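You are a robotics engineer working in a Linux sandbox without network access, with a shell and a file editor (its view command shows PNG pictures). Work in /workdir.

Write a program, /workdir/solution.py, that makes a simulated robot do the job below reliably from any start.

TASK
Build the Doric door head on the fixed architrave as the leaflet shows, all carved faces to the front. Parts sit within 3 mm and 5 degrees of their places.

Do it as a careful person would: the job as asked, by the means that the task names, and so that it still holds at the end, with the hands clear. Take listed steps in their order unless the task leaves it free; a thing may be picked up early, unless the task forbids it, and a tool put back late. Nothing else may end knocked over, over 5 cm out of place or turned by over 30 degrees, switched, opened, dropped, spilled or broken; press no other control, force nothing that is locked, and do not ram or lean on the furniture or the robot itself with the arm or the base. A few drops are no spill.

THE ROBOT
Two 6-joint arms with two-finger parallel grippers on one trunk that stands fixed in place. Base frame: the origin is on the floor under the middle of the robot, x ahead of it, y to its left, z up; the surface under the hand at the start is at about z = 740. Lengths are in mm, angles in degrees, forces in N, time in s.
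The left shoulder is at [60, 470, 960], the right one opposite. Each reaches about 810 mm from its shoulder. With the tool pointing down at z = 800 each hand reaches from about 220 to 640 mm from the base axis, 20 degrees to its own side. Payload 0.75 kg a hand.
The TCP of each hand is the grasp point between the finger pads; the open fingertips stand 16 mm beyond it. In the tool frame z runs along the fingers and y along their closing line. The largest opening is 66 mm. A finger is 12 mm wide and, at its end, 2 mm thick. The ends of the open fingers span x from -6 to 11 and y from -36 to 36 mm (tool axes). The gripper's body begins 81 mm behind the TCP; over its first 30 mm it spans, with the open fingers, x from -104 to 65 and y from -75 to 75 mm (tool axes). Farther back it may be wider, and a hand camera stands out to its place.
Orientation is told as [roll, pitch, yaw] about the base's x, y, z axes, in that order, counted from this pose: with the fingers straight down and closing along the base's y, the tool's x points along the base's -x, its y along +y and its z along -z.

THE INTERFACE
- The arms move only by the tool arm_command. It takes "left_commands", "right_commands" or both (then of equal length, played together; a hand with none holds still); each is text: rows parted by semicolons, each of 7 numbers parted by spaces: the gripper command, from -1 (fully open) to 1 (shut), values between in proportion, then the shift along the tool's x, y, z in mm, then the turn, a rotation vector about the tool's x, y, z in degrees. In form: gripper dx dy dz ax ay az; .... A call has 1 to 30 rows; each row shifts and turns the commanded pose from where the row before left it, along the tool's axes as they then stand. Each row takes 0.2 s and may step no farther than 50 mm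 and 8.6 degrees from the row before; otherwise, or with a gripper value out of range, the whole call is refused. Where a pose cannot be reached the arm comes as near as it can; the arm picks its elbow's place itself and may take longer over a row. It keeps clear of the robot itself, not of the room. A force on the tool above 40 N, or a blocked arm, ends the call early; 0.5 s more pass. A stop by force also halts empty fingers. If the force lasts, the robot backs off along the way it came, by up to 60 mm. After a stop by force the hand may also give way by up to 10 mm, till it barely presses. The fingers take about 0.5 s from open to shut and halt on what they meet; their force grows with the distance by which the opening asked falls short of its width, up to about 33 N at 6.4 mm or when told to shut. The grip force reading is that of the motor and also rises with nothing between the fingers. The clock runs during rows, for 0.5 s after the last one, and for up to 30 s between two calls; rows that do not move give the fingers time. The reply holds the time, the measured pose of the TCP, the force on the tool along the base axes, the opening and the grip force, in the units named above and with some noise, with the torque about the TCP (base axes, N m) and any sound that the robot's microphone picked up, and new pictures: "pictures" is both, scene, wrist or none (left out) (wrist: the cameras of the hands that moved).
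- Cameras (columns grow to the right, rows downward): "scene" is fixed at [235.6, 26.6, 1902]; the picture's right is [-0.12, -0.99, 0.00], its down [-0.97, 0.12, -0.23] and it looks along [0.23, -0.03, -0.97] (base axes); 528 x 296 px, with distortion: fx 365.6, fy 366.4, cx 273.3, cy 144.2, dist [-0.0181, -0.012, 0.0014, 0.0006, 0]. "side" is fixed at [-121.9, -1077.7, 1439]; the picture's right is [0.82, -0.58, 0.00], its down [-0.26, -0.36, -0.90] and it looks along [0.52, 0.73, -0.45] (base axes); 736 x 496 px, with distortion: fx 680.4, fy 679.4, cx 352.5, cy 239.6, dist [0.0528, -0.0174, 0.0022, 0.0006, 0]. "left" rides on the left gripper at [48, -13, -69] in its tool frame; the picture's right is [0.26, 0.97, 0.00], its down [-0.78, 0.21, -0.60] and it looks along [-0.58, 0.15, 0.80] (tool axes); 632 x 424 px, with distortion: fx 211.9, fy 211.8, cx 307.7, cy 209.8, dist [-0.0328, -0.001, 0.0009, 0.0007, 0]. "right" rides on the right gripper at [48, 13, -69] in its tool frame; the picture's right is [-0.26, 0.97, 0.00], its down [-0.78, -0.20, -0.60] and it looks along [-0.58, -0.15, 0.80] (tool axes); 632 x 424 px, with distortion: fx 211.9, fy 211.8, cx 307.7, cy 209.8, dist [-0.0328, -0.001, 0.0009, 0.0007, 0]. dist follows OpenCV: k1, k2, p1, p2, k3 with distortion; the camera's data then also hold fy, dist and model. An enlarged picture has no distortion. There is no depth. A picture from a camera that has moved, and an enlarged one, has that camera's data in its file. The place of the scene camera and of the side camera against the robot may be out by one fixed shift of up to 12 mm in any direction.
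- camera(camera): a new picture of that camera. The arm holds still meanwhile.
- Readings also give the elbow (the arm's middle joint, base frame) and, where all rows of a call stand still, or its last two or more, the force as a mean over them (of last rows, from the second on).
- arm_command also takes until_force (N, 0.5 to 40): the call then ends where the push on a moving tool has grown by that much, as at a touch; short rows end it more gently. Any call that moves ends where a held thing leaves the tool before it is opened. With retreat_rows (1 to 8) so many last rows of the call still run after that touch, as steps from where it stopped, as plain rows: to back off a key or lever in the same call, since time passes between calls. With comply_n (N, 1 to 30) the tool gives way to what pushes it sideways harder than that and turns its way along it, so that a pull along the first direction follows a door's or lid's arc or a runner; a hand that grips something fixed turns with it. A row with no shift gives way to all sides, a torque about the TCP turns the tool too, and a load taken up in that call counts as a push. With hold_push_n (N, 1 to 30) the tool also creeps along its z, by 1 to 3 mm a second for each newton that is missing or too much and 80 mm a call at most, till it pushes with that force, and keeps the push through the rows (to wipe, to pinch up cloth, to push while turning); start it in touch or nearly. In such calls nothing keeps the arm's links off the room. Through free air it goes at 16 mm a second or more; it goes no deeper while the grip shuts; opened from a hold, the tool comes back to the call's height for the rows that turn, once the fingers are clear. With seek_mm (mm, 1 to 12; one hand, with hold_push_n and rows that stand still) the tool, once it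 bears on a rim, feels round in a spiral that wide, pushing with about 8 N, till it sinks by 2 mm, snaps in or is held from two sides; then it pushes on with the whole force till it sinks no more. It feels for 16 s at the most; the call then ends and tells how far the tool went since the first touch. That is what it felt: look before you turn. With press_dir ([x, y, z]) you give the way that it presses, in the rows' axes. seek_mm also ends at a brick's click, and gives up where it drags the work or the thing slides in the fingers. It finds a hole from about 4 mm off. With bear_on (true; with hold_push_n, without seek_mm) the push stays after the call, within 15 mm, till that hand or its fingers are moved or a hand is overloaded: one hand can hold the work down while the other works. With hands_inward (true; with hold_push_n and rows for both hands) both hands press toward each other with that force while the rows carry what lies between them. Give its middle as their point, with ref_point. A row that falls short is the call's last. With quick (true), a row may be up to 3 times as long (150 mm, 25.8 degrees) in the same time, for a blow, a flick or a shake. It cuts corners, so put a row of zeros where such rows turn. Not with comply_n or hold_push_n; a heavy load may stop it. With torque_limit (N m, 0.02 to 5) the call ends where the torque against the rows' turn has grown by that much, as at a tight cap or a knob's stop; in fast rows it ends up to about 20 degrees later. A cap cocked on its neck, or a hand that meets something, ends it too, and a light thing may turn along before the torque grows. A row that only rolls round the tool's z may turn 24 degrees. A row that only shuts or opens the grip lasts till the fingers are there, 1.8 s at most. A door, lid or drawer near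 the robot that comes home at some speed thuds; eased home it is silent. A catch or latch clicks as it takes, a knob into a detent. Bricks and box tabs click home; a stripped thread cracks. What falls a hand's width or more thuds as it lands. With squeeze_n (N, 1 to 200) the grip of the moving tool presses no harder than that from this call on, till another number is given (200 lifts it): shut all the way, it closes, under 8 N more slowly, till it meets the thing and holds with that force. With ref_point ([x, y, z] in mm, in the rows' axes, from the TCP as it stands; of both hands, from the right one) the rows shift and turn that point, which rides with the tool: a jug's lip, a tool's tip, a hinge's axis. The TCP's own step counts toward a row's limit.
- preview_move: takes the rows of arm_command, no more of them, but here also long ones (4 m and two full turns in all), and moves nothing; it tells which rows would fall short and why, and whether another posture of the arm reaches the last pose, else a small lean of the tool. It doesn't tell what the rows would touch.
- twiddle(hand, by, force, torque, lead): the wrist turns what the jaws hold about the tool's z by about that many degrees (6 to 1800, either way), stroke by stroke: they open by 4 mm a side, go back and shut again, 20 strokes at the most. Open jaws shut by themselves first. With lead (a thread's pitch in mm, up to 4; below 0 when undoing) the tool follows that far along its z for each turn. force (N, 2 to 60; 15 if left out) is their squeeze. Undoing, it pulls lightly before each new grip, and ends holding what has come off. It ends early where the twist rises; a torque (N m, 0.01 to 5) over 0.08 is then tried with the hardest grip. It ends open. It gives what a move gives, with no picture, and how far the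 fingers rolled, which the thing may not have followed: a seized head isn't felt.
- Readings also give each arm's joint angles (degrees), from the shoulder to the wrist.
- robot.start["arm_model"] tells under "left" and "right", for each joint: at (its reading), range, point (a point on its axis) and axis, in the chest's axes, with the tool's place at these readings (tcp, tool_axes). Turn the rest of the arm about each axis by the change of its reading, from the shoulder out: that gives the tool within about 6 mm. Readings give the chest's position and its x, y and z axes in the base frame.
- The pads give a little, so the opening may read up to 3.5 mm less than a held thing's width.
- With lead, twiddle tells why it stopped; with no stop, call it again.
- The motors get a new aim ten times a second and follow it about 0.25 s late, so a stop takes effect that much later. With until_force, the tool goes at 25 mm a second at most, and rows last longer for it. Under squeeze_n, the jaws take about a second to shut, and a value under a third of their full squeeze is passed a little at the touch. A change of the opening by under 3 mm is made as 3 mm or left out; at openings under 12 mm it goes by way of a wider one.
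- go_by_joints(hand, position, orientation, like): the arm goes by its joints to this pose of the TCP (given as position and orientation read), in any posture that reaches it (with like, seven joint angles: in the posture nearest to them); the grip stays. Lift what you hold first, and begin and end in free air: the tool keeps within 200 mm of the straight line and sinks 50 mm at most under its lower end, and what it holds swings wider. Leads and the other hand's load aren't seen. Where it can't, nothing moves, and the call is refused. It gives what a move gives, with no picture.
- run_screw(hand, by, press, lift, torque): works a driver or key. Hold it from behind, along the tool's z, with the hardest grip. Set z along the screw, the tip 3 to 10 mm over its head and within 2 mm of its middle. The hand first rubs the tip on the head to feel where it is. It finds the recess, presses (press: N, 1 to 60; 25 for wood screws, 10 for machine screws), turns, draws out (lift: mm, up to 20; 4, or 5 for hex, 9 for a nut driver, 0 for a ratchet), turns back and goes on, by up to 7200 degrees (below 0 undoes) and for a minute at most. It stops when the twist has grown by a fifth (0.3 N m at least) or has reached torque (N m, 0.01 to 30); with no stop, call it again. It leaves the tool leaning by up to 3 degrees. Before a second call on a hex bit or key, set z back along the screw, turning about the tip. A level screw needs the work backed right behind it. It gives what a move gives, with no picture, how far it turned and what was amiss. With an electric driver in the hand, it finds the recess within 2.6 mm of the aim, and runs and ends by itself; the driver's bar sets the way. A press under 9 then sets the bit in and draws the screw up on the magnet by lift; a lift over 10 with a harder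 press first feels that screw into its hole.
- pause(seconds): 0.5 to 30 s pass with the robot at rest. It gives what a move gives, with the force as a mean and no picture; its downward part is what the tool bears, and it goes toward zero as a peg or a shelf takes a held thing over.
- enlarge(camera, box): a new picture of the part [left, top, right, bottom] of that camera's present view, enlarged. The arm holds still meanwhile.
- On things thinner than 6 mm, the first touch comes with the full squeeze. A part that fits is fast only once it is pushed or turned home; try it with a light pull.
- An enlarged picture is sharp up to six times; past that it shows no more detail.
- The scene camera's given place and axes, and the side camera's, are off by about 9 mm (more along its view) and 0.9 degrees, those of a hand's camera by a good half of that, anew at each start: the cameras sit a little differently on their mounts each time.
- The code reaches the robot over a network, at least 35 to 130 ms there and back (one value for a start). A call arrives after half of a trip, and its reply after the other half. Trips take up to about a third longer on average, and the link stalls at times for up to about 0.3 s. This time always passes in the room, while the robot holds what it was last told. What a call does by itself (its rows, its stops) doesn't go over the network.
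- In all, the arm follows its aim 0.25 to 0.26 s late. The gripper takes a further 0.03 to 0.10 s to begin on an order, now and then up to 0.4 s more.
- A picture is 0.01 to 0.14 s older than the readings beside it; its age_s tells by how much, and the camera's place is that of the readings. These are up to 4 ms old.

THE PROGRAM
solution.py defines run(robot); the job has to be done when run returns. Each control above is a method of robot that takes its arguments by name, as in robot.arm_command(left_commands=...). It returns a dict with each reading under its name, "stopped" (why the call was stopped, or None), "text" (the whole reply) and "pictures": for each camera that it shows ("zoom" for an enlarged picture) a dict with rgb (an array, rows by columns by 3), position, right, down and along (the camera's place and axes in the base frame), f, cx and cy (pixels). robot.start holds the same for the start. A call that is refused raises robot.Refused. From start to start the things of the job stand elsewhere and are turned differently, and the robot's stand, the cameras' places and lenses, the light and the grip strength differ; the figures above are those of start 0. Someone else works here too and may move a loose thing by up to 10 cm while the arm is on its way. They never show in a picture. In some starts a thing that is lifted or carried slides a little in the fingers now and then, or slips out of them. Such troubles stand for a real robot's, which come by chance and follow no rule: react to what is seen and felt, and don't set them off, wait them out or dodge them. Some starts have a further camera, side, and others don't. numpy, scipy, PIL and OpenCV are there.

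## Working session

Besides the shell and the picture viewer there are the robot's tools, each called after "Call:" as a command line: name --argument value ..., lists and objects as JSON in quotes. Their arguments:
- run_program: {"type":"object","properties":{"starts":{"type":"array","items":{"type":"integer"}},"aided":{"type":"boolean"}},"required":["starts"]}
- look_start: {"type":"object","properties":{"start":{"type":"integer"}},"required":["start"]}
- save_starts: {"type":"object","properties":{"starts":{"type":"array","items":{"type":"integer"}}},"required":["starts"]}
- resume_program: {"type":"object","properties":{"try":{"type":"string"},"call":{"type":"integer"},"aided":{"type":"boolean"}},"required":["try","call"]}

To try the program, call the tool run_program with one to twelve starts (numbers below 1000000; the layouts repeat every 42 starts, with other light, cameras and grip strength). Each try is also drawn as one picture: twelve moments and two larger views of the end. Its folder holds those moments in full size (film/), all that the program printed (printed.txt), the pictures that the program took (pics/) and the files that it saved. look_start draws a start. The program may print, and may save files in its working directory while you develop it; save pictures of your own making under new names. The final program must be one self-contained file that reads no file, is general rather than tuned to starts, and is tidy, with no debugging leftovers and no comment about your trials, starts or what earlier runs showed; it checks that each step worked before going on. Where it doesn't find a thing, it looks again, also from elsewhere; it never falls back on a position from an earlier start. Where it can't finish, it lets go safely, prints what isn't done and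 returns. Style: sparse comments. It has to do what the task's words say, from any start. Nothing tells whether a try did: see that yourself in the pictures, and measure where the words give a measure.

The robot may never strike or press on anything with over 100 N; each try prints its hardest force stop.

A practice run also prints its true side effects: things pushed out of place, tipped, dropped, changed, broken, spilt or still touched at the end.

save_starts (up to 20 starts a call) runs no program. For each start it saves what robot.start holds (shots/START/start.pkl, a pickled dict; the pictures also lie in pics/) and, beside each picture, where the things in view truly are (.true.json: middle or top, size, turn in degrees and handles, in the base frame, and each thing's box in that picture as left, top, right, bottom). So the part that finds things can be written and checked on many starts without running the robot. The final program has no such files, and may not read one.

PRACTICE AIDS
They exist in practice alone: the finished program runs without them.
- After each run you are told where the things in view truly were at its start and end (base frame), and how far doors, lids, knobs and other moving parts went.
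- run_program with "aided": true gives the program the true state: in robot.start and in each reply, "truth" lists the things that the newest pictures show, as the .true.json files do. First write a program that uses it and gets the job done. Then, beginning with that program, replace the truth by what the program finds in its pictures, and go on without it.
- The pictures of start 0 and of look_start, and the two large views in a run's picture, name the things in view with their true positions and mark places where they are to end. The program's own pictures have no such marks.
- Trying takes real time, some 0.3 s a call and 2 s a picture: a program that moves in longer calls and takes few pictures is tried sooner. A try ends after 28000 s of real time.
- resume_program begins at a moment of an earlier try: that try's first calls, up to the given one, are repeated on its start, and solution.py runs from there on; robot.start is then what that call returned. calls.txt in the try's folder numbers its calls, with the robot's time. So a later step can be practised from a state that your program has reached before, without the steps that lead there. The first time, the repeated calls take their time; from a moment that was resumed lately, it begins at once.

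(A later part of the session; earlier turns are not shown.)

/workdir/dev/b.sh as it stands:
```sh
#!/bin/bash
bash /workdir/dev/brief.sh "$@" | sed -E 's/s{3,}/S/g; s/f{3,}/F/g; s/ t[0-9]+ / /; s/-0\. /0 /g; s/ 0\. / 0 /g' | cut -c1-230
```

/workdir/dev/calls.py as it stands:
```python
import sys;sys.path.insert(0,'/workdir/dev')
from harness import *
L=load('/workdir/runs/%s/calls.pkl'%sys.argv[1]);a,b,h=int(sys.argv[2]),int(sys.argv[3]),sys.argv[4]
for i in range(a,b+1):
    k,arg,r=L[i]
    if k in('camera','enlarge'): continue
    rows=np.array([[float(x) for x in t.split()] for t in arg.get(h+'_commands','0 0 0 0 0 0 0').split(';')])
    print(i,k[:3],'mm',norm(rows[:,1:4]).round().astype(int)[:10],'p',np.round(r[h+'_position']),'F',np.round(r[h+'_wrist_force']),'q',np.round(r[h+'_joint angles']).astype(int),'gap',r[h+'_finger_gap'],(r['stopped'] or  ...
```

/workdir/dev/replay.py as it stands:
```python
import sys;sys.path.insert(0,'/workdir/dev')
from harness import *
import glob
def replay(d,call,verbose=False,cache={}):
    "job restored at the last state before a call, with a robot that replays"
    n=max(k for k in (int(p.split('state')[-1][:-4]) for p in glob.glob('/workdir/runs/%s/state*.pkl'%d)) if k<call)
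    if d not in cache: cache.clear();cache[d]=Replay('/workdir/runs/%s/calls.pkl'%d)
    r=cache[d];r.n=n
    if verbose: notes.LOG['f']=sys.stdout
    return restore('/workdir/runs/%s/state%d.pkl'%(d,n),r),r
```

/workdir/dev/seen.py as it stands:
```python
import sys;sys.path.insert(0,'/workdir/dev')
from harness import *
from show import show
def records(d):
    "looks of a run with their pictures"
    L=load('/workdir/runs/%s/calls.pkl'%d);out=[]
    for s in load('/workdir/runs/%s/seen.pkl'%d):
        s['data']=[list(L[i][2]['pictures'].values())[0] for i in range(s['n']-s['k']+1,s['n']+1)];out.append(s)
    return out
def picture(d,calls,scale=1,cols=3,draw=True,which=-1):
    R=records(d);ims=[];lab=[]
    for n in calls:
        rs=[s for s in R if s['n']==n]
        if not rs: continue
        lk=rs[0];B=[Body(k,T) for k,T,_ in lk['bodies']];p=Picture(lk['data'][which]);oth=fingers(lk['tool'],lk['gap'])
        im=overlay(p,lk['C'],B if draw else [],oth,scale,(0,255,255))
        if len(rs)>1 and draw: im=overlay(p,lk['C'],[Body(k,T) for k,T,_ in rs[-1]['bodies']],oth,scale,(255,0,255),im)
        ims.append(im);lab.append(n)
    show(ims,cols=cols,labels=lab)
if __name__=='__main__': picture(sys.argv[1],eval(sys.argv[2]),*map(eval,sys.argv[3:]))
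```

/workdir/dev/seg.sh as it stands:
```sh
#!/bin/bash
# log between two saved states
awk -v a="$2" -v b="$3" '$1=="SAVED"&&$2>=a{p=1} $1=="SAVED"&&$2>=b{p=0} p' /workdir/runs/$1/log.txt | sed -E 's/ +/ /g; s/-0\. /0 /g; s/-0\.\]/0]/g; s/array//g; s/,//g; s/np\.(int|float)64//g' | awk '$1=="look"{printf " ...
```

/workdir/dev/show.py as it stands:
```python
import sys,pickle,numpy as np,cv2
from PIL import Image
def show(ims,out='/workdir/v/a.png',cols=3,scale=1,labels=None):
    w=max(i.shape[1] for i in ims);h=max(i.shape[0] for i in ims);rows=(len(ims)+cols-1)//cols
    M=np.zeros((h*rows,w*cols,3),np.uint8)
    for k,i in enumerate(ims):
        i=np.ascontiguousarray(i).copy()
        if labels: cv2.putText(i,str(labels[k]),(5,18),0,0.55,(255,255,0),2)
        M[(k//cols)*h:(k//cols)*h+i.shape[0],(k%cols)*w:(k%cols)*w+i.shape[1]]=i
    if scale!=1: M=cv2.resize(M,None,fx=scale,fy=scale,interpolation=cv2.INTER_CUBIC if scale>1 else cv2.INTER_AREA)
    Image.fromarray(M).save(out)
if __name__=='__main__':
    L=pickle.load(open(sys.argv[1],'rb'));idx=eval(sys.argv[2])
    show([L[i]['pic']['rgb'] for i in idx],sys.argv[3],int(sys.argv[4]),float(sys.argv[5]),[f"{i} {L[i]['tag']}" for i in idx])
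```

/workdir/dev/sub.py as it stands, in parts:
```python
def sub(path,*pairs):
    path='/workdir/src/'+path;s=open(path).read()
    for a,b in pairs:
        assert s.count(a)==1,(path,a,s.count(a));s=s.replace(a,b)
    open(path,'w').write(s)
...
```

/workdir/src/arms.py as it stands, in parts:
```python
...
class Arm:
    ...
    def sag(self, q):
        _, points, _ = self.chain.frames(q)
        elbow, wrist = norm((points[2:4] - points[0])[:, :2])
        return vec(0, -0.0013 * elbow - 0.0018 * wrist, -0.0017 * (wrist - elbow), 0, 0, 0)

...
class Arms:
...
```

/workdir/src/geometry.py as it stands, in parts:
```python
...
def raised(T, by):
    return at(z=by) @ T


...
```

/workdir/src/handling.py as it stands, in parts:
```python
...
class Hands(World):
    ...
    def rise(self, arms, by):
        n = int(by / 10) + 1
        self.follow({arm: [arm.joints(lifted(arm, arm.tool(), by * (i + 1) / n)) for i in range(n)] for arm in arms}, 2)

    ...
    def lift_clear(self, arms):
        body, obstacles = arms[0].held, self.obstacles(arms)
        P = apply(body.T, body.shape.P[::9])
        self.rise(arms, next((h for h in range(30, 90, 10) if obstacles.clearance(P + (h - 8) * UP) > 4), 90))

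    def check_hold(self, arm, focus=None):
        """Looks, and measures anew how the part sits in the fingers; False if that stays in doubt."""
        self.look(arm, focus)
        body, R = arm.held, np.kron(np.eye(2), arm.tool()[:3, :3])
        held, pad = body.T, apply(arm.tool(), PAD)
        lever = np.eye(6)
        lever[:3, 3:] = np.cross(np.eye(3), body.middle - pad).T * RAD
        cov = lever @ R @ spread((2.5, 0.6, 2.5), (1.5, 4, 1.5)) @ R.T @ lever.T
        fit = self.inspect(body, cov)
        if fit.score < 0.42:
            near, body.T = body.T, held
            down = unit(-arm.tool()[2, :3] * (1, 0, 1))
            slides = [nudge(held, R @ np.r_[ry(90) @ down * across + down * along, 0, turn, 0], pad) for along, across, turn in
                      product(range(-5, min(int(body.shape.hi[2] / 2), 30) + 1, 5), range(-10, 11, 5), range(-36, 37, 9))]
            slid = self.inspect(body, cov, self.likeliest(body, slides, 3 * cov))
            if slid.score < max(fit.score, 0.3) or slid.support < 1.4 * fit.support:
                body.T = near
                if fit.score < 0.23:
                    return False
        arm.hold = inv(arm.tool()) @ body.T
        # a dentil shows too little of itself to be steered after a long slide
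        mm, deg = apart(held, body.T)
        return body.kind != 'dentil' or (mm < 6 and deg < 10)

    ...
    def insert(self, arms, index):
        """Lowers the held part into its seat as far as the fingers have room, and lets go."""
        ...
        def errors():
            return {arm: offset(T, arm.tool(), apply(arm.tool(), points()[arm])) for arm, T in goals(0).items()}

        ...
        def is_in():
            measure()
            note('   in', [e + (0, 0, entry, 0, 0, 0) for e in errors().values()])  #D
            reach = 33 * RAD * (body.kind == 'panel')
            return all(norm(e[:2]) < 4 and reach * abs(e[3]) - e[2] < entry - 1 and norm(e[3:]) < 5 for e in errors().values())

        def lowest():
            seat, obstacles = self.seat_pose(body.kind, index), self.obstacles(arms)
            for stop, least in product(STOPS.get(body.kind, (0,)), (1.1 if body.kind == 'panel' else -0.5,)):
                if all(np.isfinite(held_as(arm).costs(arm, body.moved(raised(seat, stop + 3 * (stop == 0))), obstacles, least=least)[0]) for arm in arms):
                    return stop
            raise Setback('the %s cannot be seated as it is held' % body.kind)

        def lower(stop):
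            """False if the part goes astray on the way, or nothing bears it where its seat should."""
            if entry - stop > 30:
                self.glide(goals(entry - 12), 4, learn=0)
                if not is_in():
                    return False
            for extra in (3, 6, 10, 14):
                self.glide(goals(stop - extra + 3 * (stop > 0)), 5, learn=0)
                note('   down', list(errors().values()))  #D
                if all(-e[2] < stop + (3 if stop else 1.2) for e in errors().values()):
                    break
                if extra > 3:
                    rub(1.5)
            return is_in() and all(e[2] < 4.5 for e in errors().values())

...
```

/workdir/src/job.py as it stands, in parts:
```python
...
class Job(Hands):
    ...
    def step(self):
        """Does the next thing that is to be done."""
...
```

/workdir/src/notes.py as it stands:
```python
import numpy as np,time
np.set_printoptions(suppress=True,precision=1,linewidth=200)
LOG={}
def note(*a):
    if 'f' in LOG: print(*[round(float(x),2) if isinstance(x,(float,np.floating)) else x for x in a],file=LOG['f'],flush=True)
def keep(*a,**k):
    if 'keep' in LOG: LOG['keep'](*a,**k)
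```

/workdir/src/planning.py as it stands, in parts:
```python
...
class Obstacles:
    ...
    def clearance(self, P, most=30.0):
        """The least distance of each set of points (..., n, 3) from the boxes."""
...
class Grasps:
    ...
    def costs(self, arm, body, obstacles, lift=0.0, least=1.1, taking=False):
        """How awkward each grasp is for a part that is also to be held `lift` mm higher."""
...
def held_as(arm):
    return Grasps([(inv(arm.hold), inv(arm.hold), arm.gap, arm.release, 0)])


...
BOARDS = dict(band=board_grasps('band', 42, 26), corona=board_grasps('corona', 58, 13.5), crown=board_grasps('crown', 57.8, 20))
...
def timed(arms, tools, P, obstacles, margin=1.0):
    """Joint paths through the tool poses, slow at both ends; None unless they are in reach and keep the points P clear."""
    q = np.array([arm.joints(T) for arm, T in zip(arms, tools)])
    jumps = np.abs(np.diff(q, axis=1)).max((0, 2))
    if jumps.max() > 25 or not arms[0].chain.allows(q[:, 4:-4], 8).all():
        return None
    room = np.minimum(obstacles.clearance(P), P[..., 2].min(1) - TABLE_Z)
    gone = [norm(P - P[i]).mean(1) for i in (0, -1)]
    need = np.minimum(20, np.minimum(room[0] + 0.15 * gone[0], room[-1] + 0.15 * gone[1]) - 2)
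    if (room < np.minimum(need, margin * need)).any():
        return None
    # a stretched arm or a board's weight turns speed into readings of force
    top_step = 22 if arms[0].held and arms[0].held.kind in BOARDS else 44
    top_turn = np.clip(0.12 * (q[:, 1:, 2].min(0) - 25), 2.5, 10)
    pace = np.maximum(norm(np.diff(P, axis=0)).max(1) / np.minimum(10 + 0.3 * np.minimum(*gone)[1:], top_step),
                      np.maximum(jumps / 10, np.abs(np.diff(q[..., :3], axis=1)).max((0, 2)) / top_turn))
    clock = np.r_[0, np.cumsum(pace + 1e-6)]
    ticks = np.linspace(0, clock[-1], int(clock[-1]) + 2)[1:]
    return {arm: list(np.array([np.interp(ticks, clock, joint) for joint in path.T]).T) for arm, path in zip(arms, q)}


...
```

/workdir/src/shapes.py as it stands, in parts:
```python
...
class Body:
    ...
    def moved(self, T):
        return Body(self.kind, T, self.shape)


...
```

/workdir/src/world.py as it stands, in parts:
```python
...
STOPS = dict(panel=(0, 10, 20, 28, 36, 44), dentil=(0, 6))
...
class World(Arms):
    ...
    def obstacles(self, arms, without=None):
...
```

```bash
cd /workdir; cat > dev/joints.py <<'E'
import sys;sys.path.insert(0,'/workdir/dev')
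from replay import *
np.set_printoptions(precision=2)
d,a,b=sys.argv[1],int(sys.argv[2]),int(sys.argv[3])
J,r=replay(d,a)
import arms as A
orig=A.Arms.send
def send(self,aims,rest=1,**o):
    before={m:(m.q.copy(),m.aim.copy()) for m in aims}
    try: orig(self,aims,rest,**o)
    finally:
        if r.n>=a:
            for m in aims:
                q0,a0=before[m]
                print(r.n,m.name[0],'dAim',m.aim-a0,'dq',m.q-q0,'lag',m.aim-m.q-m.sag(m.q),'b',m.bias[:3], 'F',np.round(r.L[r.n][2][m.name+'_wrist_force']))
        if r.n>=b: print(J.both[0].q,J.both[1].q);sys.exit()
A.Arms.send=send
J.step()
E
python dev/joints.py 025_start14 303 367 2>&1 | sed -E 's/ +/ /g;s/\[ /[/g' | cut -c1-190
```

```text
303 l dAim [0.02 0.91 0.94 -0.5 -1.54 0.35] dq [0.06 0.69 1.24 -0.6 -1.35 0.71] lag [0.11 1.47 -0.89 -0.27 0.23 -0.52] b [-0.02 0.72 -1.46] F [2. -0. 2.]
306 l dAim [-0.05 0.28 -0.49 0.75 0.19 -0.82] dq [0.03 -0.14 0.55 0.63 -0.34 -0.72] lag [0.09 1.61 -1.44 -0.09 0.57 -0.45] b [-0.02 0.63 -1.21] F [-2. 1. 1.]
307 l dAim [0. 0. 0. -0.64 -0.15 0.56] dq [0.06 0.23 0.13 -0.62 -0.46 0.6 ] lag [0.03 1.38 -1.57 -0.11 0.88 -0.48] b [-0.04 0.77 -1.76] F [5. -1. 2.]
308 l dAim [0. -2.06 0.28 0. 0. 0.14] dq [-0.01 -0.55 0.36 0.08 -0.03 0.02] lag [0.04 -0.14 -1.66 -0.19 0.91 -0.36] b [-0.1 0.54 -1.89] F [16. -8. -2.]
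309 l dAim [0. 0. 1.69 -0.49 -1.64 1.1 ] dq [-0. -0.08 0.85 -0.5 -1.02 1.22] lag [0.04 -0.06 -0.82 -0.18 0.29 -0.47] b [-0.09 0.7 -1.98] F [13. -6. -1.]
310 l dAim [0. -0. 0. 0.71 0.7 -0.78] dq [0.01 -0.12 0.29 0.24 -0.08 -0.78] lag [0.04 0.06 -1.11 0.28 1.07 -0.47] b [-0.09 0.78 -1.14] F [16. -8. -0.]
311 l dAim [0. 0. 0.15 -0.55 0. 0.72] dq [0.01 -0.07 0.07 0. 0.35 0.33] lag [0.03 0.13 -1.03 -0.27 0.72 -0.08] b [-0.09 0.9 -1.43] F [2. -1. -2.]
312 l dAim [0. 0. 0.41 -0.3 -1.07 0.3 ] dq [0.01 -0. 0.02 -0.45 -0.16 0.48] lag [0.02 0.13 -0.64 -0.12 -0.2 -0.26] b [-0.1 0.97 -1.35] F [1. -1. -1.]
313 l dAim [0. 0. 0.14 0.76 -0.29 -0.57] dq [-0.01 0.04 -0.06 0.59 -0.47 -0.46] lag [0.03 0.09 -0.45 0.05 -0.01 -0.37] b [-0.11 0.97 -0.96] F [-7. 3. -3.]
314 l dAim [0. -0.09 0.59 -0.93 0. 0.6 ] dq [0.13 -0.04 0.45 -0.91 -0.26 0.56] lag [-0.1 0.05 -0.31 0.02 0.24 -0.32] b [-0.1 0.93 -0.77] F [14. -6. 3.]
315 l dAim [0. 0.05 0.1 -0.04 -0.12 0.11] dq [0.01 0.33 -0.43 0.04 0.15 -0.38] lag [-0.11 -0.24 0.23 -0.06 -0.02 0.16] b [-0.23 0.89 -0.63] F [12. -6. 1.]
316 l dAim [0.23 -0.93 -1.38 0.55 1.03 -1.07] dq [-0.01 -0.58 0.13 0.21 0.43 -0.25] lag [0.14 -0.59 -1.28 0.28 0.57 -0.66] b [0. 0. 0.] F [11. -4. -4.]
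319 l dAim [-0.99 2.34 -2.55 3.22 1.71 -2.93] dq [-0.92 0.1 -1.57 3.55 1.17 -3.13] lag [0.11 1.43 -1.78 0.05 0.93 -0.29] b [0.01 0.25 -0.96] F [-14. 6. -1.]
320 l dAim [0. 0.08 -0.19 0.31 0. 0. ] dq [0.01 0.32 -0.64 0.4 0.23 -0.03] lag [0.1 1.2 -1.32 -0.03 0.7 -0.26] b [0.24 0.59 -1.46] F [-14. 7. -3.]
323 l dAim [-0.06 0.19 -0.37 0.24 0.33 -0.21] dq [0.06 -0.03 0.17 0.04 -0.08 0.09] lag [0.04 1.23 -1.49 0.2 0.99 -0.44] b [0.23 0.36 -1. ] F [-14. 8. -2.]
324 l dAim [0. 0. 0. 0.06 0.19 0. ] dq [-0.01 0.18 -0.55 0.56 0.59 -0.44] lag [0.04 1.06 -0.94 -0.3 0.6 -0. ] b [0.17 0.39 -1.17] F [-14. 7. -2.]
325 l dAim [0. 0.07 0. -0.67 0.04 0.35] dq [0.01 0.46 -0.54 -0.47 0.57 0.12] lag [0.03 0.67 -0.4 -0.5 0.06 0.23] b [0.17 0.22 -0.62] F [-14. 7. -2.]
326 l dAim [0. 0. 2.04 -0.13 -1.72 0.68] dq [0.35 0.06 1.56 -0.7 -1.7 0.99] lag [-0.32 0.61 0.07 0.07 0.04 -0.09] b [0.16 -0.17 -0.08] F [8. -3. 6.]
329 l dAim [0.15 -1.61 -1.9 0.35 1.39 -1.09] dq [-0.07 -0.26 -1.33 0.47 1.01 -0.82] lag [-0.06 -0.93 -0.13 0.05 0.31 -0.23] b [0. 0. 0.] F [-4. 2. -5.]
332 l dAim [-2.35 5.21 -9.79 9.45 7.43 -7.53] dq [-2.3 3.6 -9.86 9.31 7.78 -7.65] lag [-0.04 0.52 0.29 0.21 -0.1 0.06] b [0.07 -0.09 0.19] F [-15. 8. -3.]
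333 l dAim [0. 0.04 -0.15 0.22 0. 0.31] dq [0.01 0.39 -0.79 0.51 0.57 -0.23] lag [-0.05 0.17 0.93 -0.08 -0.67 0.6 ] b [0.09 -0.32 0.61] F [-14. 8. -3.]
334 l dAim [0. 0. 0. -0.55 -0.39 0.15] dq [0. 0.04 -0.05 -0.25 -0.71 0.11] lag [-0.05 0.12 0.97 -0.39 -0.35 0.63] b [0.08 -0.67 1.25] F [6. -4. 2.]
337 l dAim [-0.06 0.5 -0.97 0.49 1.33 -0.08] dq [0.07 -0.22 0.74 0.06 0.1 0.82] lag [-0.12 0.35 0.23 0.1 0.4 -0.03] b [0.08 -0.72 1.29] F [7. -4. 1.]
338 l dAim [0. 0. -0.16 0. 0.25 -0.59] dq [-0.06 -0.26 0.49 0.32 0.36 -0.36] lag [-0.06 0.61 -0.43 -0.22 0.29 -0.25] b [0.01 -0.49 0.55] F [0. -0. -0.]
339 l dAim [0. 0. -0.15 -0.57 -0.64 0. ] dq [-0.07 0.07 -0.18 -0.03 -0.26 -0.47] lag [0.01 0.53 -0.4 -0.76 -0.09 0.21] b [0.07 -0.23 -0.11] F [3. -1. -0.]
340 l dAim [0. 0.65 -0. -0.06 -0.54 0.82] dq [-0.03 0.01 0.06 -0.39 -0.83 0.76] lag [0.04 1.17 -0.46 -0.43 0.2 0.27] b [0.14 -0.31 -0.08] F [0. 0. 1.]
341 l dAim [0. 0. -0.12 1.03 1.14 -0.62] dq [0.14 0.13 0.43 0.3 0.26 -0.06] lag [-0.1 1.05 -1. 0.3 1.08 -0.3 ] b [0.17 0.33 -0.14] F [13. -6. 6.]
342 l dAim [0. 0.34 -0.36 -0.76 0. 0.34] dq [-0. 0.04 -0.21 0.06 0.56 0.02] lag [-0.1 1.35 -1.15 -0.52 0.52 0.03] b [0.03 0.21 -0.68] F [-13. 8. -2.]
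343 l dAim [0. 0.25 -0. -0.46 -1.11 0.1 ] dq [-0.1 0.17 -0.13 -0.4 -1.17 0.06] lag [0. 1.44 -1.02 -0.59 0.59 0.07] b [0.03 0.51 -0.83] F [5. -3. 2.]
344 l dAim [0. 0. -0. 0.88 1.28 -0.37] dq [0.21 0.03 0.29 -0.19 0.83 0.37] lag [-0.21 1.41 -1.3 0.49 1.04 -0.68] b [0.13 0.6 -0.7 ] F [-1. 0. 2.]
347 l dAim [0.04 -2.67 0.39 -0.32 -0.01 0.02] dq [0.04 -1.29 1.19 0.23 0.09 0.13] lag [-0.18 -0.31 -1.51 0.02 0.71 -0.58] b [0. 0. 0.] F [12. -8. -2.]
350 l dAim [-1.89 8.3 -14.91 6.54 9.01 -6.52] dq [-1.97 6.33 -14.03 6.56 8.65 -6.62] lag [-0.05 1.3 -1.63 0.04 0.74 -0.25] b [-0.05 0.53 -1.19] F [-4. 3. -1.]
351 l dAim [0. 0. -0.26 0.27 0.07 0.37] dq [0.04 -0.43 1.38 0.24 -0.97 0.29] lag [-0.09 1.73 -3.26 0.06 1.78 -0.17] b [0.08 0.46 -1.31] F [12. -7. 5.]
352 l dAim [0. 0. -0.62 0. 0.43 0.09] dq [-0.01 0.51 -1.11 0.03 0.92 0.12] lag [-0.07 1.22 -2.78 0.03 1.29 -0.2 ] b [0.04 0.89 -2.94] F [-7. 4. -3.]
355 l dAim [-0.03 0.8 -2.09 0.18 1.01 -0.68] dq [0.09 -1.21 2.63 0.19 -1.46 0.44] lag [-0.16 2.42 -5.88 0.12 3.07 -0.99] b [0.06 0.38 -2.46] F [15. -8. 1.]
356 l dAim [-0.13 0. -0.66 0.24 0.39 -0.21] dq [-0.14 -0.15 -2.54 0.32 1.46 -0.54] lag [-0.15 2.57 -4.01 0.04 2. -0.66] b [-0.03 1.58 -5.56] F [-10. 6. -2.]
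357 l dAim [0.02 -4.58 3.69 0.16 -0.77 0.16] dq [-0.13 -2.63 2.66 0.33 -0.59 -0.14] lag [-0. 0.6 -2.98 -0.13 1.82 -0.36] b [0. 0. 0.] F [14. -9. -1.]
360 l dAim [0.26 7.46 -7.29 -0.04 3.1 -0.59] dq [0.24 3.22 -1.76 -0.03 0.85 0.51] lag [0.07 4.1 -7.02 -0.04 3.4 -1.23] b [0.13 1.44 -2.66] F [-11. 6. -2.]
361 l dAim [0. 0.25 -0.78 -0.69 0. -0.12] dq [-0.01 0.54 -1.07 -0.38 0.21 -0.35] lag [0.08 3.82 -6.73 -0.35 3.19 -0.99] b [-0.06 3.26 -6.7 ] F [3. -1. 0.]
364 l dAim [-0.03 1.44 -2.86 0.43 1.3 -0.48] dq [0.11 -1.47 3.58 0.07 -1.94 0.41] lag [-0.03 5.29 -10.4 0.15 5.12 -1.48] b [-0.05 2.98 -6.41] F [9. -5. 2.]
365 l dAim [0. 0. -0.6 -0.47 0.32 0.31] dq [0.06 0.07 0.94 -0.1 -0.42 0.35] lag [-0.09 5.23 -11.94 -0.22 5.86 -1.52] b [-0.16 4.45 -10.08] F [-5. 2. -4.]
366 l dAim [0.22 -7.23 11.62 0.05 -4.64 1.02] dq [-0.01 -0.85 -0.56 0.01 1.38 -0.59] lag [0.14 -1.16 0.24 -0.18 -0.16 0.09] b [0. 0. 0.] F [8. -6. -3.]
Traceback (most recent call last):
 File "/workdir/dev/joints.py", line 18, in <module>
 J.step()
 ~~~~~~^^
 File "/workdir/src/job.py", line 275, in step
 self.advance(kind)
 ~~~~~~~~~~~~^^^^^^
 File "/workdir/src/job.py", line 77, in advance
 self.move(body, GRASPS[kind], {self.both[side]: g}, stand, seats[j])
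 ~~~~~~~~~^^^^^^^^^^^^^^^^^^^^^^^^^^^^^^^^^^^^^^^^^^^^^^^^^^^^^^^^^^^
 File "/workdir/src/job.py", line 169, in move
 self.insert(arms, seat)
 ~~~~~~~~~~~^^^^^^^^^^^^
 File "/workdir/src/handling.py", line 297, in insert
 raise Setback('the %s does not go in' % body.kind)
arms.Setback: the panel does not go in
```

```bash
cd /workdir; python dev/calls.py 025_start14 300 367 left | cut -c1-140 | awk 'NR%2==1'; bash dev/seg.sh 025_start14 394 504 | grep -v "refit\|still" | cut -c1-130 | head -90
```

```text
300 arm mm [11 15 20 26 35 41 39 36 34 31] p [566.  98. 926.] F [-0. -0.  1.] q [ 27  48   0  47  34  69 -77] gap 32.3 
306 arm mm [2 0] p [567.  98. 910.] F [-2.  1.  1.] q [ 27  50   0  48  34  68 -77] gap 32.3 
308 arm mm [21  0] p [567.  98. 912.] F [16. -8. -2.] q [ 27  49   0  49  35  67 -77] gap 32.3 
310 arm mm [2 1 0] p [567.  98. 908.] F [16. -8. -0.] q [ 27  49   0  50  35  66 -78] gap 32.3 
312 arm mm [2 1 0] p [566.  97. 909.] F [ 1. -1. -1.] q [ 27  49   0  50  36  66 -79] gap 32.3 
314 arm mm [2 1 0] p [567.  98. 907.] F [14. -6.  3.] q [ 26  49   0  50  36  66 -79] gap 32.3 
316 arm mm [17  0  0] p [567.  98. 911.] F [11. -4. -4.] q [ 26  49   0  50  36  66 -78] gap 32.3 
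320 arm mm [1 0] p [567.  97. 913.] F [-14.   7.  -3.] q [ 27  49   0  47  32  68 -75] gap 32.3 
324 arm mm [1 0] p [568.  98. 912.] F [-14.   7.  -2.] q [ 27  50   0  47  31  68 -74] gap 32.3 
326 arm mm [8 4 0] p [569.  99. 903.] F [ 8. -3.  6.] q [ 27  50   0  48  33  67 -76] gap 32.3 
332 arm mm [18  1  0] p [568.  95. 914.] F [-15.   8.  -3.] q [ 30  54   0  35  23  76 -67] gap 32.3 
334 arm mm [2 0] p [571.  94. 914.] F [ 6. -4.  2.] q [ 30  54   0  34  23  76 -66] gap 32.3 
338 arm mm [1 0] p [568.  97. 911.] F [ 0. -0. -0.] q [ 30  54   0  35  22  77 -67] gap 32.3 
340 arm mm [3 3 0] p [570.  93. 912.] F [0. 0. 1.] q [ 30  54   0  35  23  76 -67] gap 32.3 
342 arm mm [2 1 0] p [568.  97. 908.] F [-13.   8.  -2.] q [ 30  55   0  35  22  77 -67] gap 32.3 
344 arm mm [3 2 0] p [568.  96. 906.] F [-1.  0.  2.] q [ 29  55   0  35  23  76 -68] gap 32.3 
350 arm mm [17  1  0] p [568.  93. 913.] F [-4.  3. -1.] q [ 32  61   0  21  16  86 -61] gap 32.3 
352 arm mm [3 0] p [569.  94. 911.] F [-7.  4. -3.] q [ 31  60   0  22  16  85 -61] gap 32.3 
356 arm mm [3 0] p [570.  94. 925.] F [-10.   6.  -2.] q [ 32  60   0  20  16  86 -60] gap 32.3 
360 arm mm [24  7  6  6  0] p [569.  96. 912.] F [-11.   6.  -2.] q [ 32  61   0  20  15  87 -61] gap 32.3 
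364 arm mm [1 0] p [570.  95. 909.] F [ 9. -5.  2.] q [ 31  62   0  19  16  87 -60] gap 32.3 
366 arm mm [10  6  0  0] p [567.  97. 915.] F [ 8. -6. -3.] q [ 31  61   0  20  16  88 -60] gap 32.3 
SAVED 394 t 560.3 real 537.68 cpu 68.87
PLAN panel 0 7.22 16.86 2.97 4.26 False
PICK panel [325.8 96.6 773.4] [('l' (200) (33.0) ([ 8.  0.6 42. ]) ([0  -0.6 -0.8]))]
 settle l [ 1.2 2.3 -0.7 0.1 -0.4 0 ] 1.12
 settle l [-1.4 1. -0.2 -0.1 0 0. ] 0.96
 gaps [32.3]
INSERT panel 0 10
 settle l [ 0.7 -1.1 2.5 -0.4 -0.4 -0.3] 1.09
 settle l [ 1.2 0.6 1.4 0.1 -0.1 0.1] 1.15
 settle l [-0.6 -0.4 1.2 -0.2 0.3 0.2] 0.59
 settle l [-0.7 0.6 0.1 -0.1 0.2 0 ] 1.47
 settle l [-0.8 -0.3 0.2 -0.2 0.4 0 ] 1.51
 settle l [-0.4 0.5 -2.6 -0.1 0.1 0.1] 1.05
 settle l [-0.6 1.2 -2.8 0.1 0.1 0.1] 2.36
 feel l [-0.6 1.2 -6.8 0.1 0.1 0.1]
 feel l [-1.5 0.1 -1. -0.3 0. -0.2]
 feel l [-1.3 0.1 -1. 0. -0.4 0.3]
 feel l [-1.3 0. -0.8 0.2 -0.5 0.3]
 feel l [-0.6 -0.1 -0.2 0.6 -0.8 0.4]
 feel l [-0.4 -0.2 -0.1 0.6 -0.8 0.5]
 feel l [-0.3 -0.2 -0.1 0.6 -0.8 0.5]
 rub [([ 1.6 -1.8 1.3 0.4 -1.4 0.7])]
INSERT panel 0 10
 settle l [ 2.1 1.4 3.1 -0.3 -0.2 0.1] 2.09
 settle l [-1.2 -2.9 0.3 -0.3 -0.2 0.1] 2.85
 settle l [ 0.6 0.6 0.3 -0.2 -0.2 0.2] 0.65
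 settle l [ 0.5 2.2 -0.4 0.6 -0.1 0.1] 4.37
 settle l [-0.1 0.2 0.3 0.2 0.2 0.1] 0.35
 feel l [-0.1 0.2 -3.7 0.2 0.2 0.1]
 feel l [-0.7 0.8 -1.1 0.2 0.4 -0.1]
 feel l [ 0.1 0.1 -1. 0.1 0.2 0.1]
 feel l [0 0.1 -1. -0.2 0 0. ]
 feel l [-0.4 0.5 -1.1 -0.2 0.1 0 ]
 feel l [-0.4 0.5 -1.1 -0.2 0. 0.3]
 feel l [-0.5 0.5 -1.1 -0.2 0.1 0.2]
 rub [([-0.2 -2.5 1.  -0.1 -0.3 0 ])]
INSERT panel 0 0
 settle l [ 0.9 1.8 -4.4 0.2 0.4 -0.1] 1.76
 settle l [ 0. 1.1 0.3 -0.2 0.2 0.1] 1.12
 settle l [ 0. 1.1 0.4 -0.2 0.2 0.1] 1.12
 settle l [ 0.1 2. 1.4 -0.6 -0.1 0. ] 3.97
 settle l [-0.2 -1.5 0.5 -0.6 -0.3 -0.2] 3.07
 settle l [-0.5 -1.7 0.4 -0.5 -0.3 -0.1] 3.3
 settle l [0 -0.2 -0.6 -0.1 -0.3 0.2] 0.49
 feel l [0 -0.2 -4.6 -0.1 -0.3 0.2]
 feel l [-2.4 1.3 -1.8 0.1 -0.1 0.4]
 feel l [-1.1 0.7 -1.7 0.2 -0.5 0.4]
 feel l [-0.7 -1.7 -1.5 0.3 -1. 0.6]
 feel l [-0.8 -2.1 0. -0.6 -0.8 0.2]
 feel l [-1.1 -1.8 0.1 -0.7 -0.8 -0.1]
 feel l [-0.4 -0.3 0.1 -0.2 -0.8 0.3]
 rub [([ 1.8 2.3 0.1 -0.1 -0.8 0.8])]
INSERT panel 0 0
 settle l [ 0.5 0. -2.4 0.4 0.4 -0.4] 0.81
 settle l [ 0.3 1.6 -2.4 1.2 0.5 -0.7] 3.23
 settle l [-0.4 -0.2 -0.3 0.9 0.8 -0.3] 1.32
 settle l [ 0.6 -1.8 1. 0.4 0.6 -0.4] 3.61
 settle l [ 0.8 -0.3 0.4 0.8 0.6 -0.2] 1.51
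 feel l [ 0.8 -0.3 -3.6 0.8 0.6 -0.2]
 feel l [-0.6 -0.1 4.1 0.7 0.5 0. ]
 in [([-0.5 0.8 4.4 0.8 0.3 0.1])]
 in [([ 0.1 0.3 18.  -0.1 -0.3 0.2])]
 down [([-2.4 1.8 -4.3 0.2 -1.4 0.1])]
 down [([-2.2 1.7 -4.8 -0.1 -1.2 0.1])]
 rub [([-1.7 1.8 61.  -0.2 -1.6 0.1])]
 down [([-2.1 1.9 -0.9 0.2 -1.6 0.1])]
 in [([ 0.1 -4.7 62.6 -2.4 -3.6 0.4])]
SETBACK 478 the panel cannot be seated as it is held
PUT panel [324.4 100. 740. ] [ 0. 0. -90.]
```

```bash
cd /workdir; grep -h "SETBACK" runs/02[1-5]_*/log.txt | sed -E 's/SETBACK [0-9]+ //; s/row [0-9]+/row/' | cut -c1-70 | sort | uniq -c | sort -rn; grep -l "slipped\|leaves the\|left the" runs/*/log.txt runs/*/printed.txt 2>/dev/null; cat dev/sub.py
```

```text
     37 no grasp is found for a panel
     15 a panel is missing
     14 no grasp is found for the band
     11 no grasp is found for a dentil
      8 in row (left hand): the force on the tool passed its limit at 40 N (th
      3 the triglyph is not where it was
      3 the panel cannot be seated as it is held
      2 the dentil is not where it was
      2 the dentil is not seated
      2 the crown is not seated
      2 in row (right hand): the held thing left the tool; the commanded pose 
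      2 in row (left hand): the held thing left the tool; the commanded pose i
      1 the panel is not seen in its seat
      1 the panel does not go in
      1 the dentil is not seen in its seat
      1 the dentil does not sit well in the hand
      1 the dentil cannot be seated as it is held
runs/016_start0/log.txt
runs/018_start1/log.txt
runs/019_start1/log.txt
runs/020_start0/log.txt
runs/020_start2/log.txt
runs/022_start11/log.txt
runs/022_start8/log.txt
runs/022_start9/log.txt
runs/025_start9/log.txt
runs/022_start11/printed.txt
runs/022_start8/printed.txt
runs/022_start9/printed.txt
runs/025_start9/printed.txt
def sub(path,*pairs):
    path='/workdir/src/'+path;s=open(path).read()
    for a,b in pairs:
        assert s.count(a)==1,(path,a,s.count(a));s=s.replace(a,b)
    open(path,'w').write(s)
def between(path,a,b,new):
    path='/workdir/src/'+path;s=open(path).read();i=s.index(a);j=s.index(b,i) if b else len(s)
    open(path,'w').write(s[:i]+new+s[j:])
```

```bash
cd /workdir; for r in 022_start11 022_start8 022_start9 025_start9; do echo == $r; bash dev/b.sh $r | grep -B1 -A3 "left the" | cut -c1-170; done
python - <<'E'
import sys;sys.path.insert(0,'/workdir/dev')
from sub import *
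sub('handling.py',
("            return is_in() and all(e[2] < 4.5 for e in errors().values())",
 "            # a triglyph hides a panel that is far down\n            return (body.kind == 'panel' or is_in()) and all(e[2] < 4.5 for e in errors().values())"),
("""            for stop, least in product(STOPS.get(body.kind, (0,)), (1.1 if body.kind == 'panel' else -0.5,)):
                if all(np.isfinite(held_as(arm).costs(arm, body.moved(raised(seat, stop + 3 * (stop == 0))), obstacles, least=least)[0]) for arm in arms):
                    return stop
""","""            for stop in STOPS.get(body.kind, (0,)):
                low, least = body.moved(raised(seat, stop or 3)), 1.1 if body.kind == 'panel' else -0.5
                if all(np.isfinite(held_as(arm).costs(arm, low, obstacles, entry + 5 - stop, least)[0]) for arm in arms):
                    return stop
"""),
("slid.support < 1.4 * fit.support:","slid.support < 1.4 * max(fit.support, 5):"),
("        self.rise(arms, next((h for h in range(30, 90, 10) if obstacles.clearance(P + (h - 8) * UP) > 4), 90))",
 "        by = next((h for h in range(30, 90, 10) if obstacles.clearance(P + (h - 8) * UP) > 4), 90)\n        self.rise(arms, by + 15 * (body.kind in BOARDS))"))
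sub('planning.py',
("""    top_step = 22 if arms[0].held and arms[0].held.kind in BOARDS else 44
    top_turn = np.clip(0.12 * (q[:, 1:, 2].min(0) - 25), 2.5, 10)
""","""    elbow, heavy = q[:, 1:, 2].min(0), arms[0].held and arms[0].held.kind in BOARDS
    top_step = np.clip(0.3 * (elbow - 15), 10, 22) if heavy else 44
    top_turn = np.clip(0.12 * (elbow - 25), 2.5, 10)
"""))
E
```

```text
== 022_start11
== 022_start8
== 022_start9
== 025_start9
676 corona l16/58,r183/58
     !! SETBACK 688 in row 4 (right hand): the held thing left the tool; the commanded pose is now the measured one PUT
719 corona l8/58,r191/58 INS0/0 SFd [c0 0.61 0.61|0.5 0 -0.1 0 0 -0.1] [c0 0.51 0.54|1. -1. 0.5 0 -0.1 -0.]
765 crown l166/57 PUT
785 crown l16/57,r183/57 INS0/0 SFd [c0 0.51 0.53|1.7 0.5 0.7 0.1 0.1 -0.2] [c0 0.5 0.51|1. 0.1 1.7 2. -0.7 -0.4]Traceback (most recent call last):
  File "<stdin>", line 12, in <module>
IndexError: list index out of range
Traceback (most recent call last):
  File "<stdin>", line 12, in <module>
IndexError: list index out of range
Traceback (most recent call last):
  File "<stdin>", line 12, in <module>
IndexError: list index out of range
```

```bash
cd /workdir; bash dev/seg.sh 025_start9 676 720 | grep -v "settle" | cut -c1-170; python dev/calls.py 025_start9 686 700 right | cut -c1-150;  python dev/calls.py 025_start9 686 700 left | cut -c1-150; for r in 022_start11 022_start8 022_start9; do grep -A12 "left the" runs/$r/log.txt | grep -v "settle\|still\|  #" | cut -c1-150 | head -8; done; python dev/seen.py 025_start9 "list(range(686,712))" 0.5 4
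```

```text
SAVED 676 t 970.5 real 1016.15 cpu 115.6
PLAN corona [3.4 3.1] [2. 1.7]
PICK corona [378. -44.3 753.9] [('l' (16) (58.0) ([-192.8 0.  13.5]) ([0  -0.3 -0.9])) ('r' (183) (58.0) ([192.8 0.  13.5]) ([ 0.  0.3 -0.9]))]
L0.91/0.35 #679  refit corona 0.67 226 [-0.1 -0.8 0.1 0.1 0.1 0.1]
L0.93/0.37 #681  refit corona 0.64 238 [ 0.1 0.1 0.1 0. 0 0. ]
 gaps [57.8 57.8]
L0.58/0.36 #686  refit corona 0.68 214 [-1.2 0. -0.9 0.3 0.6 -0.2]
L0.61/0.41 #687  refit corona 0.6 218 [ 0.1 0.2 -0.5 -0.2 0.3 0.1]
SETBACK 688 in row 4 (right hand): the held thing left the tool; the commanded pose is now the measured one
PUT corona [375. -40.7 740. ] [ 0. 0. -90.8]
L0.78/0.37 #696  refit corona 0.7 207 [ 0.8 -0.3 -9.2 2.6 -0.3 0.2]
L0.71/0.38 #702  refit corona 0.65 234 [ 1.7 -0.1 0.4 0.1 0.1 0.1]
 still corona 0.51 1.13 0.14
 still crown 0.4 0.05 0.09
SAVED 719 t 1014.0 real 1056.3 cpu 118.03
PLAN corona [5.3 5.1] [2.9 2.7]
PICK corona [377.7 -41.3 753.7] [('l' (8) (58.0) ([-192.8 0.  13.5]) ([0  -0.6 -0.8])) ('r' (191) (58.0) ([192.8 0.  13.5]) ([ 0.  0.6 -0.8]))]
L0.93/0.4 #722  refit corona 0.65 229 [-1. 0.3 0.2 -0.1 0 -0.2]
L0.94/0.38 #724  refit corona 0.65 231 [ 0.1 -0.1 0. 0.1 -0.1 0.4]
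 gaps [57.8 57.8]
L0.66/0.42 #730  refit corona 0.59 184 [-0.1 -0.1 -1.2 0.4 -0.1 0.1]
L0.68/0.44 #731  refit corona 0.52 188 [ 0.3 0.5 -1.3 -0.3 0.2 0. ]
L1.09/0.56 #734  refit corona 0.5 183 [ 0. 0.5 0.6 -0.1 -0.1 0.1]
 refit corona 0.57 530 [ 0. 0 -0.1 0. -0.1 0 ]
L1.07/0.51 #736  refit corona 0.44 187 [-0.7 0.1 2. 0.5 -0.2 0.2]
 refit corona 0.5 552 [-0.1 0.2 0.2 0. 0. 0. ]
INSERT corona 0 0
L0.53/0.59 #740  refit corona 0.53 183 [-0.1 0.4 0.3 -0.1 0. 0. ]
 refit corona 0.59 609 [0 0.1 0 0. 0 -0.1]
L0.53/0.53 #742  refit corona 0.49 187 [ 0.3 -0.7 -0.1 0 0 -0.1]
 refit corona 0.51 610 [-0.2 -0.2 -0.1 -0.1 0.1 0.1]
 feel l [-0.9 -0.2 -2.9 -0.2 0. 0.5]
 feel r [-0.4 -0.2 -3. 0.4 -0.1 0.4]
 feel l [-2.1 0.1 -0.9 0.2 0.3 0.9]
 feel r [ 0.9 -0.1 0.9 0.3 0.3 0.8]
 feel l [-2.3 0.1 -0.9 0.2 0.3 0.9]
 feel r [ 0.9 -0.1 0.9 0.3 0.3 0.8]
 feel l [ 0.2 -1.6 -1.5 0.3 -0.8 1. ]
 feel r [ 0.2 -1.5 0.5 0.1 1.1 0.4]
 feel l [ 1.2 0. 0.7 -0.4 -0.7 0.8]
 feel r [0.1 0.7 3.2 1.1 1.3 0.4]
 feel l [ 0.9 0.1 1.2 -0.5 -0.7 0.8]
 feel r [-0.2 0.9 3.3 1.2 1.3 0.4]
 feel l [-0.1 1.3 3.1 -0.6 -0.5 0.9]
 feel r [-0.6 1.7 3.7 1.3 1.5 0.4]
L0.47/0.55 #753  refit corona 0.5 185 [ 1.5 0.2 1.7 -0.8 -1.1 0.6]
 refit corona 0.57 638 [ 0.2 0.1 0 0. 0. 0. ]
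L0.48/0.55 #755  refit corona 0.46 191 [ 0.4 -0.4 3.3 1.1 0.8 -0.2]
 refit corona 0.5 654 [-0.7 0.3 0. 0. 0.1 0.3]
 in [([-1.7 0.9 4.1 0.1 0.9 0.3]) ([-0.4 0.9 3.6 0.2 0.8 0.3])]
 down [([-0.3 1.1 -0.9 0.7 0.2 -0.1]) ([-1.  0.6 -0.7 -0.5 0.3 0. ])]
L0.43/0.55 #758  refit corona 0.51 182 [-1.2 0.2 -2.5 0.7 -0.2 -0.3]
 refit corona 0.51 651 [ 0. 0.1 -0.1 0. 0. 0 ]
L0.43/0.59 #760  refit corona 0.48 190 [ 0.9 -0.7 -1.7 -0.5 0.1 -0.4]
 refit corona 0.51 682 [-0.6 0.4 0. 0. 0. 0.3]
 in [([-1.1 0.9 9.5 0  0.3 0. ]) ([-1.2 0.9 8.6 0.1 0.1 0. ])]
L0.42/0.54 #764  refit corona 0.61 210 [ 0.3 0. 0 0 0. -0.1]
 refit corona 0.61 210 [ 0.4 0 0 0 0. -0.1]
 MISS corona 0 0.61 85.56 [ 0.5 0. 0 0 0. -0.1] 0.61 87.12 [ 0.5 0 -0.1 0 0. -0.1]
L0.43/0.53 #765  refit corona 0.51 226 [ 0.6 -0.7 0.1 0 -0.1 0.1]
 refit corona 0.54 230 [ 1.1 -1. 0.5 0 -0.1 0 ]
 MISS corona 0 0.51 69.87 [ 0.9 -0.7 0.2 0 -0.1 0.1] 0.54 78.67 [ 1. -1. 0.5 0 -0.1 0 ]
688 arm mm [12 17 21 21 21 21 12 22 21 21] p [ 367. -223.  856.] F [-1.  0. -0.] q [ 30  13   0 117  26  43 -76] gap 0.0 stopped in row 4 
689 arm mm [0 0 0] p [ 367. -223.  856.] F [-0. -1. -0.] q [ 30  13   0 117  26  43 -76] gap 7.9 
690 arm mm [16  9  9  9  9  9  9  0  0] p [ 367. -224.  914.] F [-1.  0. -4.] q [ 30   7   0 113  22  52 -70] gap 7.9 
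691 arm mm [0] p [ 368. -224.  915.] F [ 1.  0. -4.] q [ 30   7   0 113  22  52 -70] gap 7.9 
692 go_ mm [0] p [ 368. -224.  915.] F [3. 2. 0.] q [ 30   7   0 113  22  52 -70] gap 7.9 
693 arm mm [14 17 23 31 41 43 43 37 27 20] p [  60. -244.  938.] F [-0.  5. -1.] q [ 90 -21   0 135   0  65   0] gap 7.9 
694 go_ mm [0] p [  60. -244.  938.] F [ 1.  6. -0.] q [ 90 -21   0 135   0  65   0] gap 7.9 
695 arm mm [0] p [  60. -245.  938.] F [ 1.  5. -0.] q [ 90 -21   0 135   0  65   0] gap 7.9 
697 arm mm [0] p [  60. -245.  938.] F [-0.  4. -0.] q [ 90 -21   0 135   0  65   0] gap 7.9 
698 arm mm [0] p [  60. -245.  938.] F [ 1.  4. -1.] q [ 90 -21   0 135   0  65   0] gap 7.9 
699 arm mm [0] p [  60. -245.  938.] F [-1.  4. -1.] q [ 90 -21   0 135   0  65   0] gap 7.9 
700 arm mm [0] p [  60. -245.  938.] F [-0.  4. -1.] q [ 90 -21   0 135   0  65   0] gap 7.9 
688 arm mm [12 17 22 21 22 21 21 13 21 21] p [364. 166. 852.] F [ 0.  1. -1.] q [ 38  18   0 111  26  41 -67] gap 57.8 stopped in row 4 
689 arm mm [0] p [364. 166. 852.] F [-0.  1. -0.] q [ 38  18   0 111  26  41 -67] gap 57.8 
690 arm mm [0] p [364. 166. 852.] F [-0.  1. -1.] q [ 38  18   0 111  26  41 -67] gap 57.8 
691 arm mm [15  8  8  8  0  0] p [363. 168. 878.] F [ 0. -1. -6.] q [ 38  15   0 110  23  45 -64] gap 57.8 
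692 go_ mm [0] p [363. 168. 878.] F [ 1. -2. -7.] q [ 38  15   0 110  23  45 -64] gap 57.8 
693 arm mm [0] p [363. 167. 879.] F [ 2. -1. -6.] q [ 38  15   0 110  23  45 -64] gap 57.8 
694 go_ mm [0] p [363. 167. 879.] F [ 3. -2. -1.] q [ 38  15   0 110  23  45 -64] gap 57.8 
695 arm mm [19 16 20 19 14 11  0  0] p [357. 171. 786.] F [ 2. -1.  1.] q [ 38  26   0 115  33  30 -75] gap 57.8 
697 arm mm [9 8 0] p [360. 172. 770.] F [ 0. -1.  2.] q [ 36  28   0 116  43  27 -87] gap 57.8 
698 arm mm [3 5 2 2 0] p [360. 171. 764.] F [-4.  5. 11.] q [ 36  29   0 116  45  26 -89] gap 57.8 
699 arm mm [6] p [360. 171. 764.] F [-0. -0.  1.] q [ 36  29   0 116  45  26 -89] gap 57.8 
700 arm mm [0 0 0] p [360. 171. 764.] F [-1.  1. -1.] q [ 36  29   0 116  44  26 -89] gap 66.0 
SETBACK 804 in row 22 (left hand): the held thing left the tool; the commanded pose is now the measured one
  found crown 0.75 [334.8 -30.5 752.9] [  0.    0.  -91.2]
   facing crown [0.9755857288837433, 0.9596578776836395]
SAVED 822 t 1221.0 real 1073.49 cpu 135.42
PLAN crown [2.6 2.7] [1.3 1.3]
PICK crown [334.8 -30.5 752.9] [('l', np.int64(14), np.float64(57.3), array([-206.5,    0. ,   20. ]), array([-0. , -0.4, -0.9])), ('r', np.int64(185)
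  look l blur 0.91 score 0.39 207 [-0.  -0.2 -0.5  0.1  0.1  0. ] ['t23']
   facing crown 69.32 70.23 5.45
SETBACK 123 in row 8 (left hand): the held thing left the tool; the commanded pose is now the measured one
SETBACK 124 in row 4 (right hand): the held thing left the tool; the commanded pose is now the measured one
```

```bash
cd /workdir; for r in 022_start8 022_start9; do echo == $r; grep -B14 -A14 "left the" runs/$r/log.txt | grep -v "settle\|still\|  #" | cut -c1-170; tail -5 runs/$r/printed.txt | cut -c1-200; ls runs/$r | grep state | tr '\n' ' '; done
```

```text
== 022_start8
  refit triglyph 0.49 273 [ 0.5 -0.4  0.1 -0.   0.1 -0.1]
SAVED 112 t 222.7 real 154.35 cpu 43.41
PLAN triglyph 0 2.69 14.47 1.35 1.33 False
PICK triglyph [ 275.9 -129.6  779.1] [('l', np.int64(282), np.float64(40.0), array([ 0.,  0., 53.]), array([-0. , -0.5, -0.9]))]
  look l blur 1.35 score 0.62 283 [-0.5 -0.2  0.1 -0.  -0.  -0. ] []
  refit triglyph 0.48 301 [ 0.2 -0.1 -0.   0.   0.   0.1]
  gaps [39.4]
  look l blur 0.86 score 0.68 192 [-0.2 -0.1 -0.1  0.   0.  -0. ] []
  refit triglyph 0.52 363 [ 0.5  0.3  0.3  0.   0.1 -0.3]
SETBACK 123 in row 8 (left hand): the held thing left the tool; the commanded pose is now the measured one
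Setback: a move was stopped: stopped in row 8 (left hand): the held thing left the tool; the commanded pose is now the measured one
Setback: a move was stopped: stopped in row 3 (left hand): the force on the tool passed its limit at 40 N (the readings are from after the stop); the commanded pose is now the measured one
The door head is built.
state112.pkl state142.pkl state157.pkl state182.pkl state198.pkl state225.pkl state250.pkl state280.pkl state297.pkl state344.pkl state376.pkl state384.pkl state402.pkl state442.pkl state47.pkl state475.pkl state504.pkl state537.pkl state563.pkl state586.pkl state614.pkl state640.pkl state656.pkl state681.pkl state69.pkl state694.pkl state713.pkl state757.pkl state776.pkl state820.pkl state96.pkl == 022_start9
  MISS triglyph 2 0.45 [-0.2  0.1 -0.  -0.1 -0.2  0.2]
SAVED 116 t 199.0 real 134.51 cpu 35.74
PLAN triglyph 1 inf 14.8 1.13 inf True
PICK triglyph [ 476.  -476.5  779. ] [('r', np.int64(1), np.float64(52.0), array([ 0., -7., 53.]), array([-0., -0., -1.]))]
  look r blur 1.02 score 0.52 331 [ 0.  -0.1 -0.2 -0.   0.  -0. ] []
   facing triglyph 66.05 39.55 44.95
  refit triglyph 0.45 268 [-0.3  0.3  0.  -0.   0.1 -0.3]
  gaps [51.8]
  look r blur 0.7 score 0.56 182 [ 0.  -0.1 -0.1 -0.   0.  -0. ] []
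  refit triglyph 0.45 355 [-0.3 -0.2  0.2 -0.  -0.1  0. ]
PUT triglyph [350.   0. 740.] [   0.    0. -120.]
SETBACK 124 in row 4 (right hand): the held thing left the tool; the commanded pose is now the measured one
Setback: no grasp is found for a dentil
Setback: no grasp is found for a dentil
Setback: no grasp is found for a dentil
Setback: no grasp is found for a dentil
Setback: no grasp is found for a dentil
state116.pkl state144.pkl state147.pkl state163.pkl state179.pkl state207.pkl state224.pkl state251.pkl state279.pkl state311.pkl state330.pkl state360.pkl state368.pkl state386.pkl state423.pkl state447.pkl state475.pkl state49.pkl state503.pkl state527.pkl state553.pkl state636.pkl state664.pkl state69.pkl state695.pkl state713.pkl state728.pkl state743.pkl state758.pkl state773.pkl state788.pkl state803.pkl state818.pkl state833.pkl state848.pkl state849.pkl state90.pkl 
```

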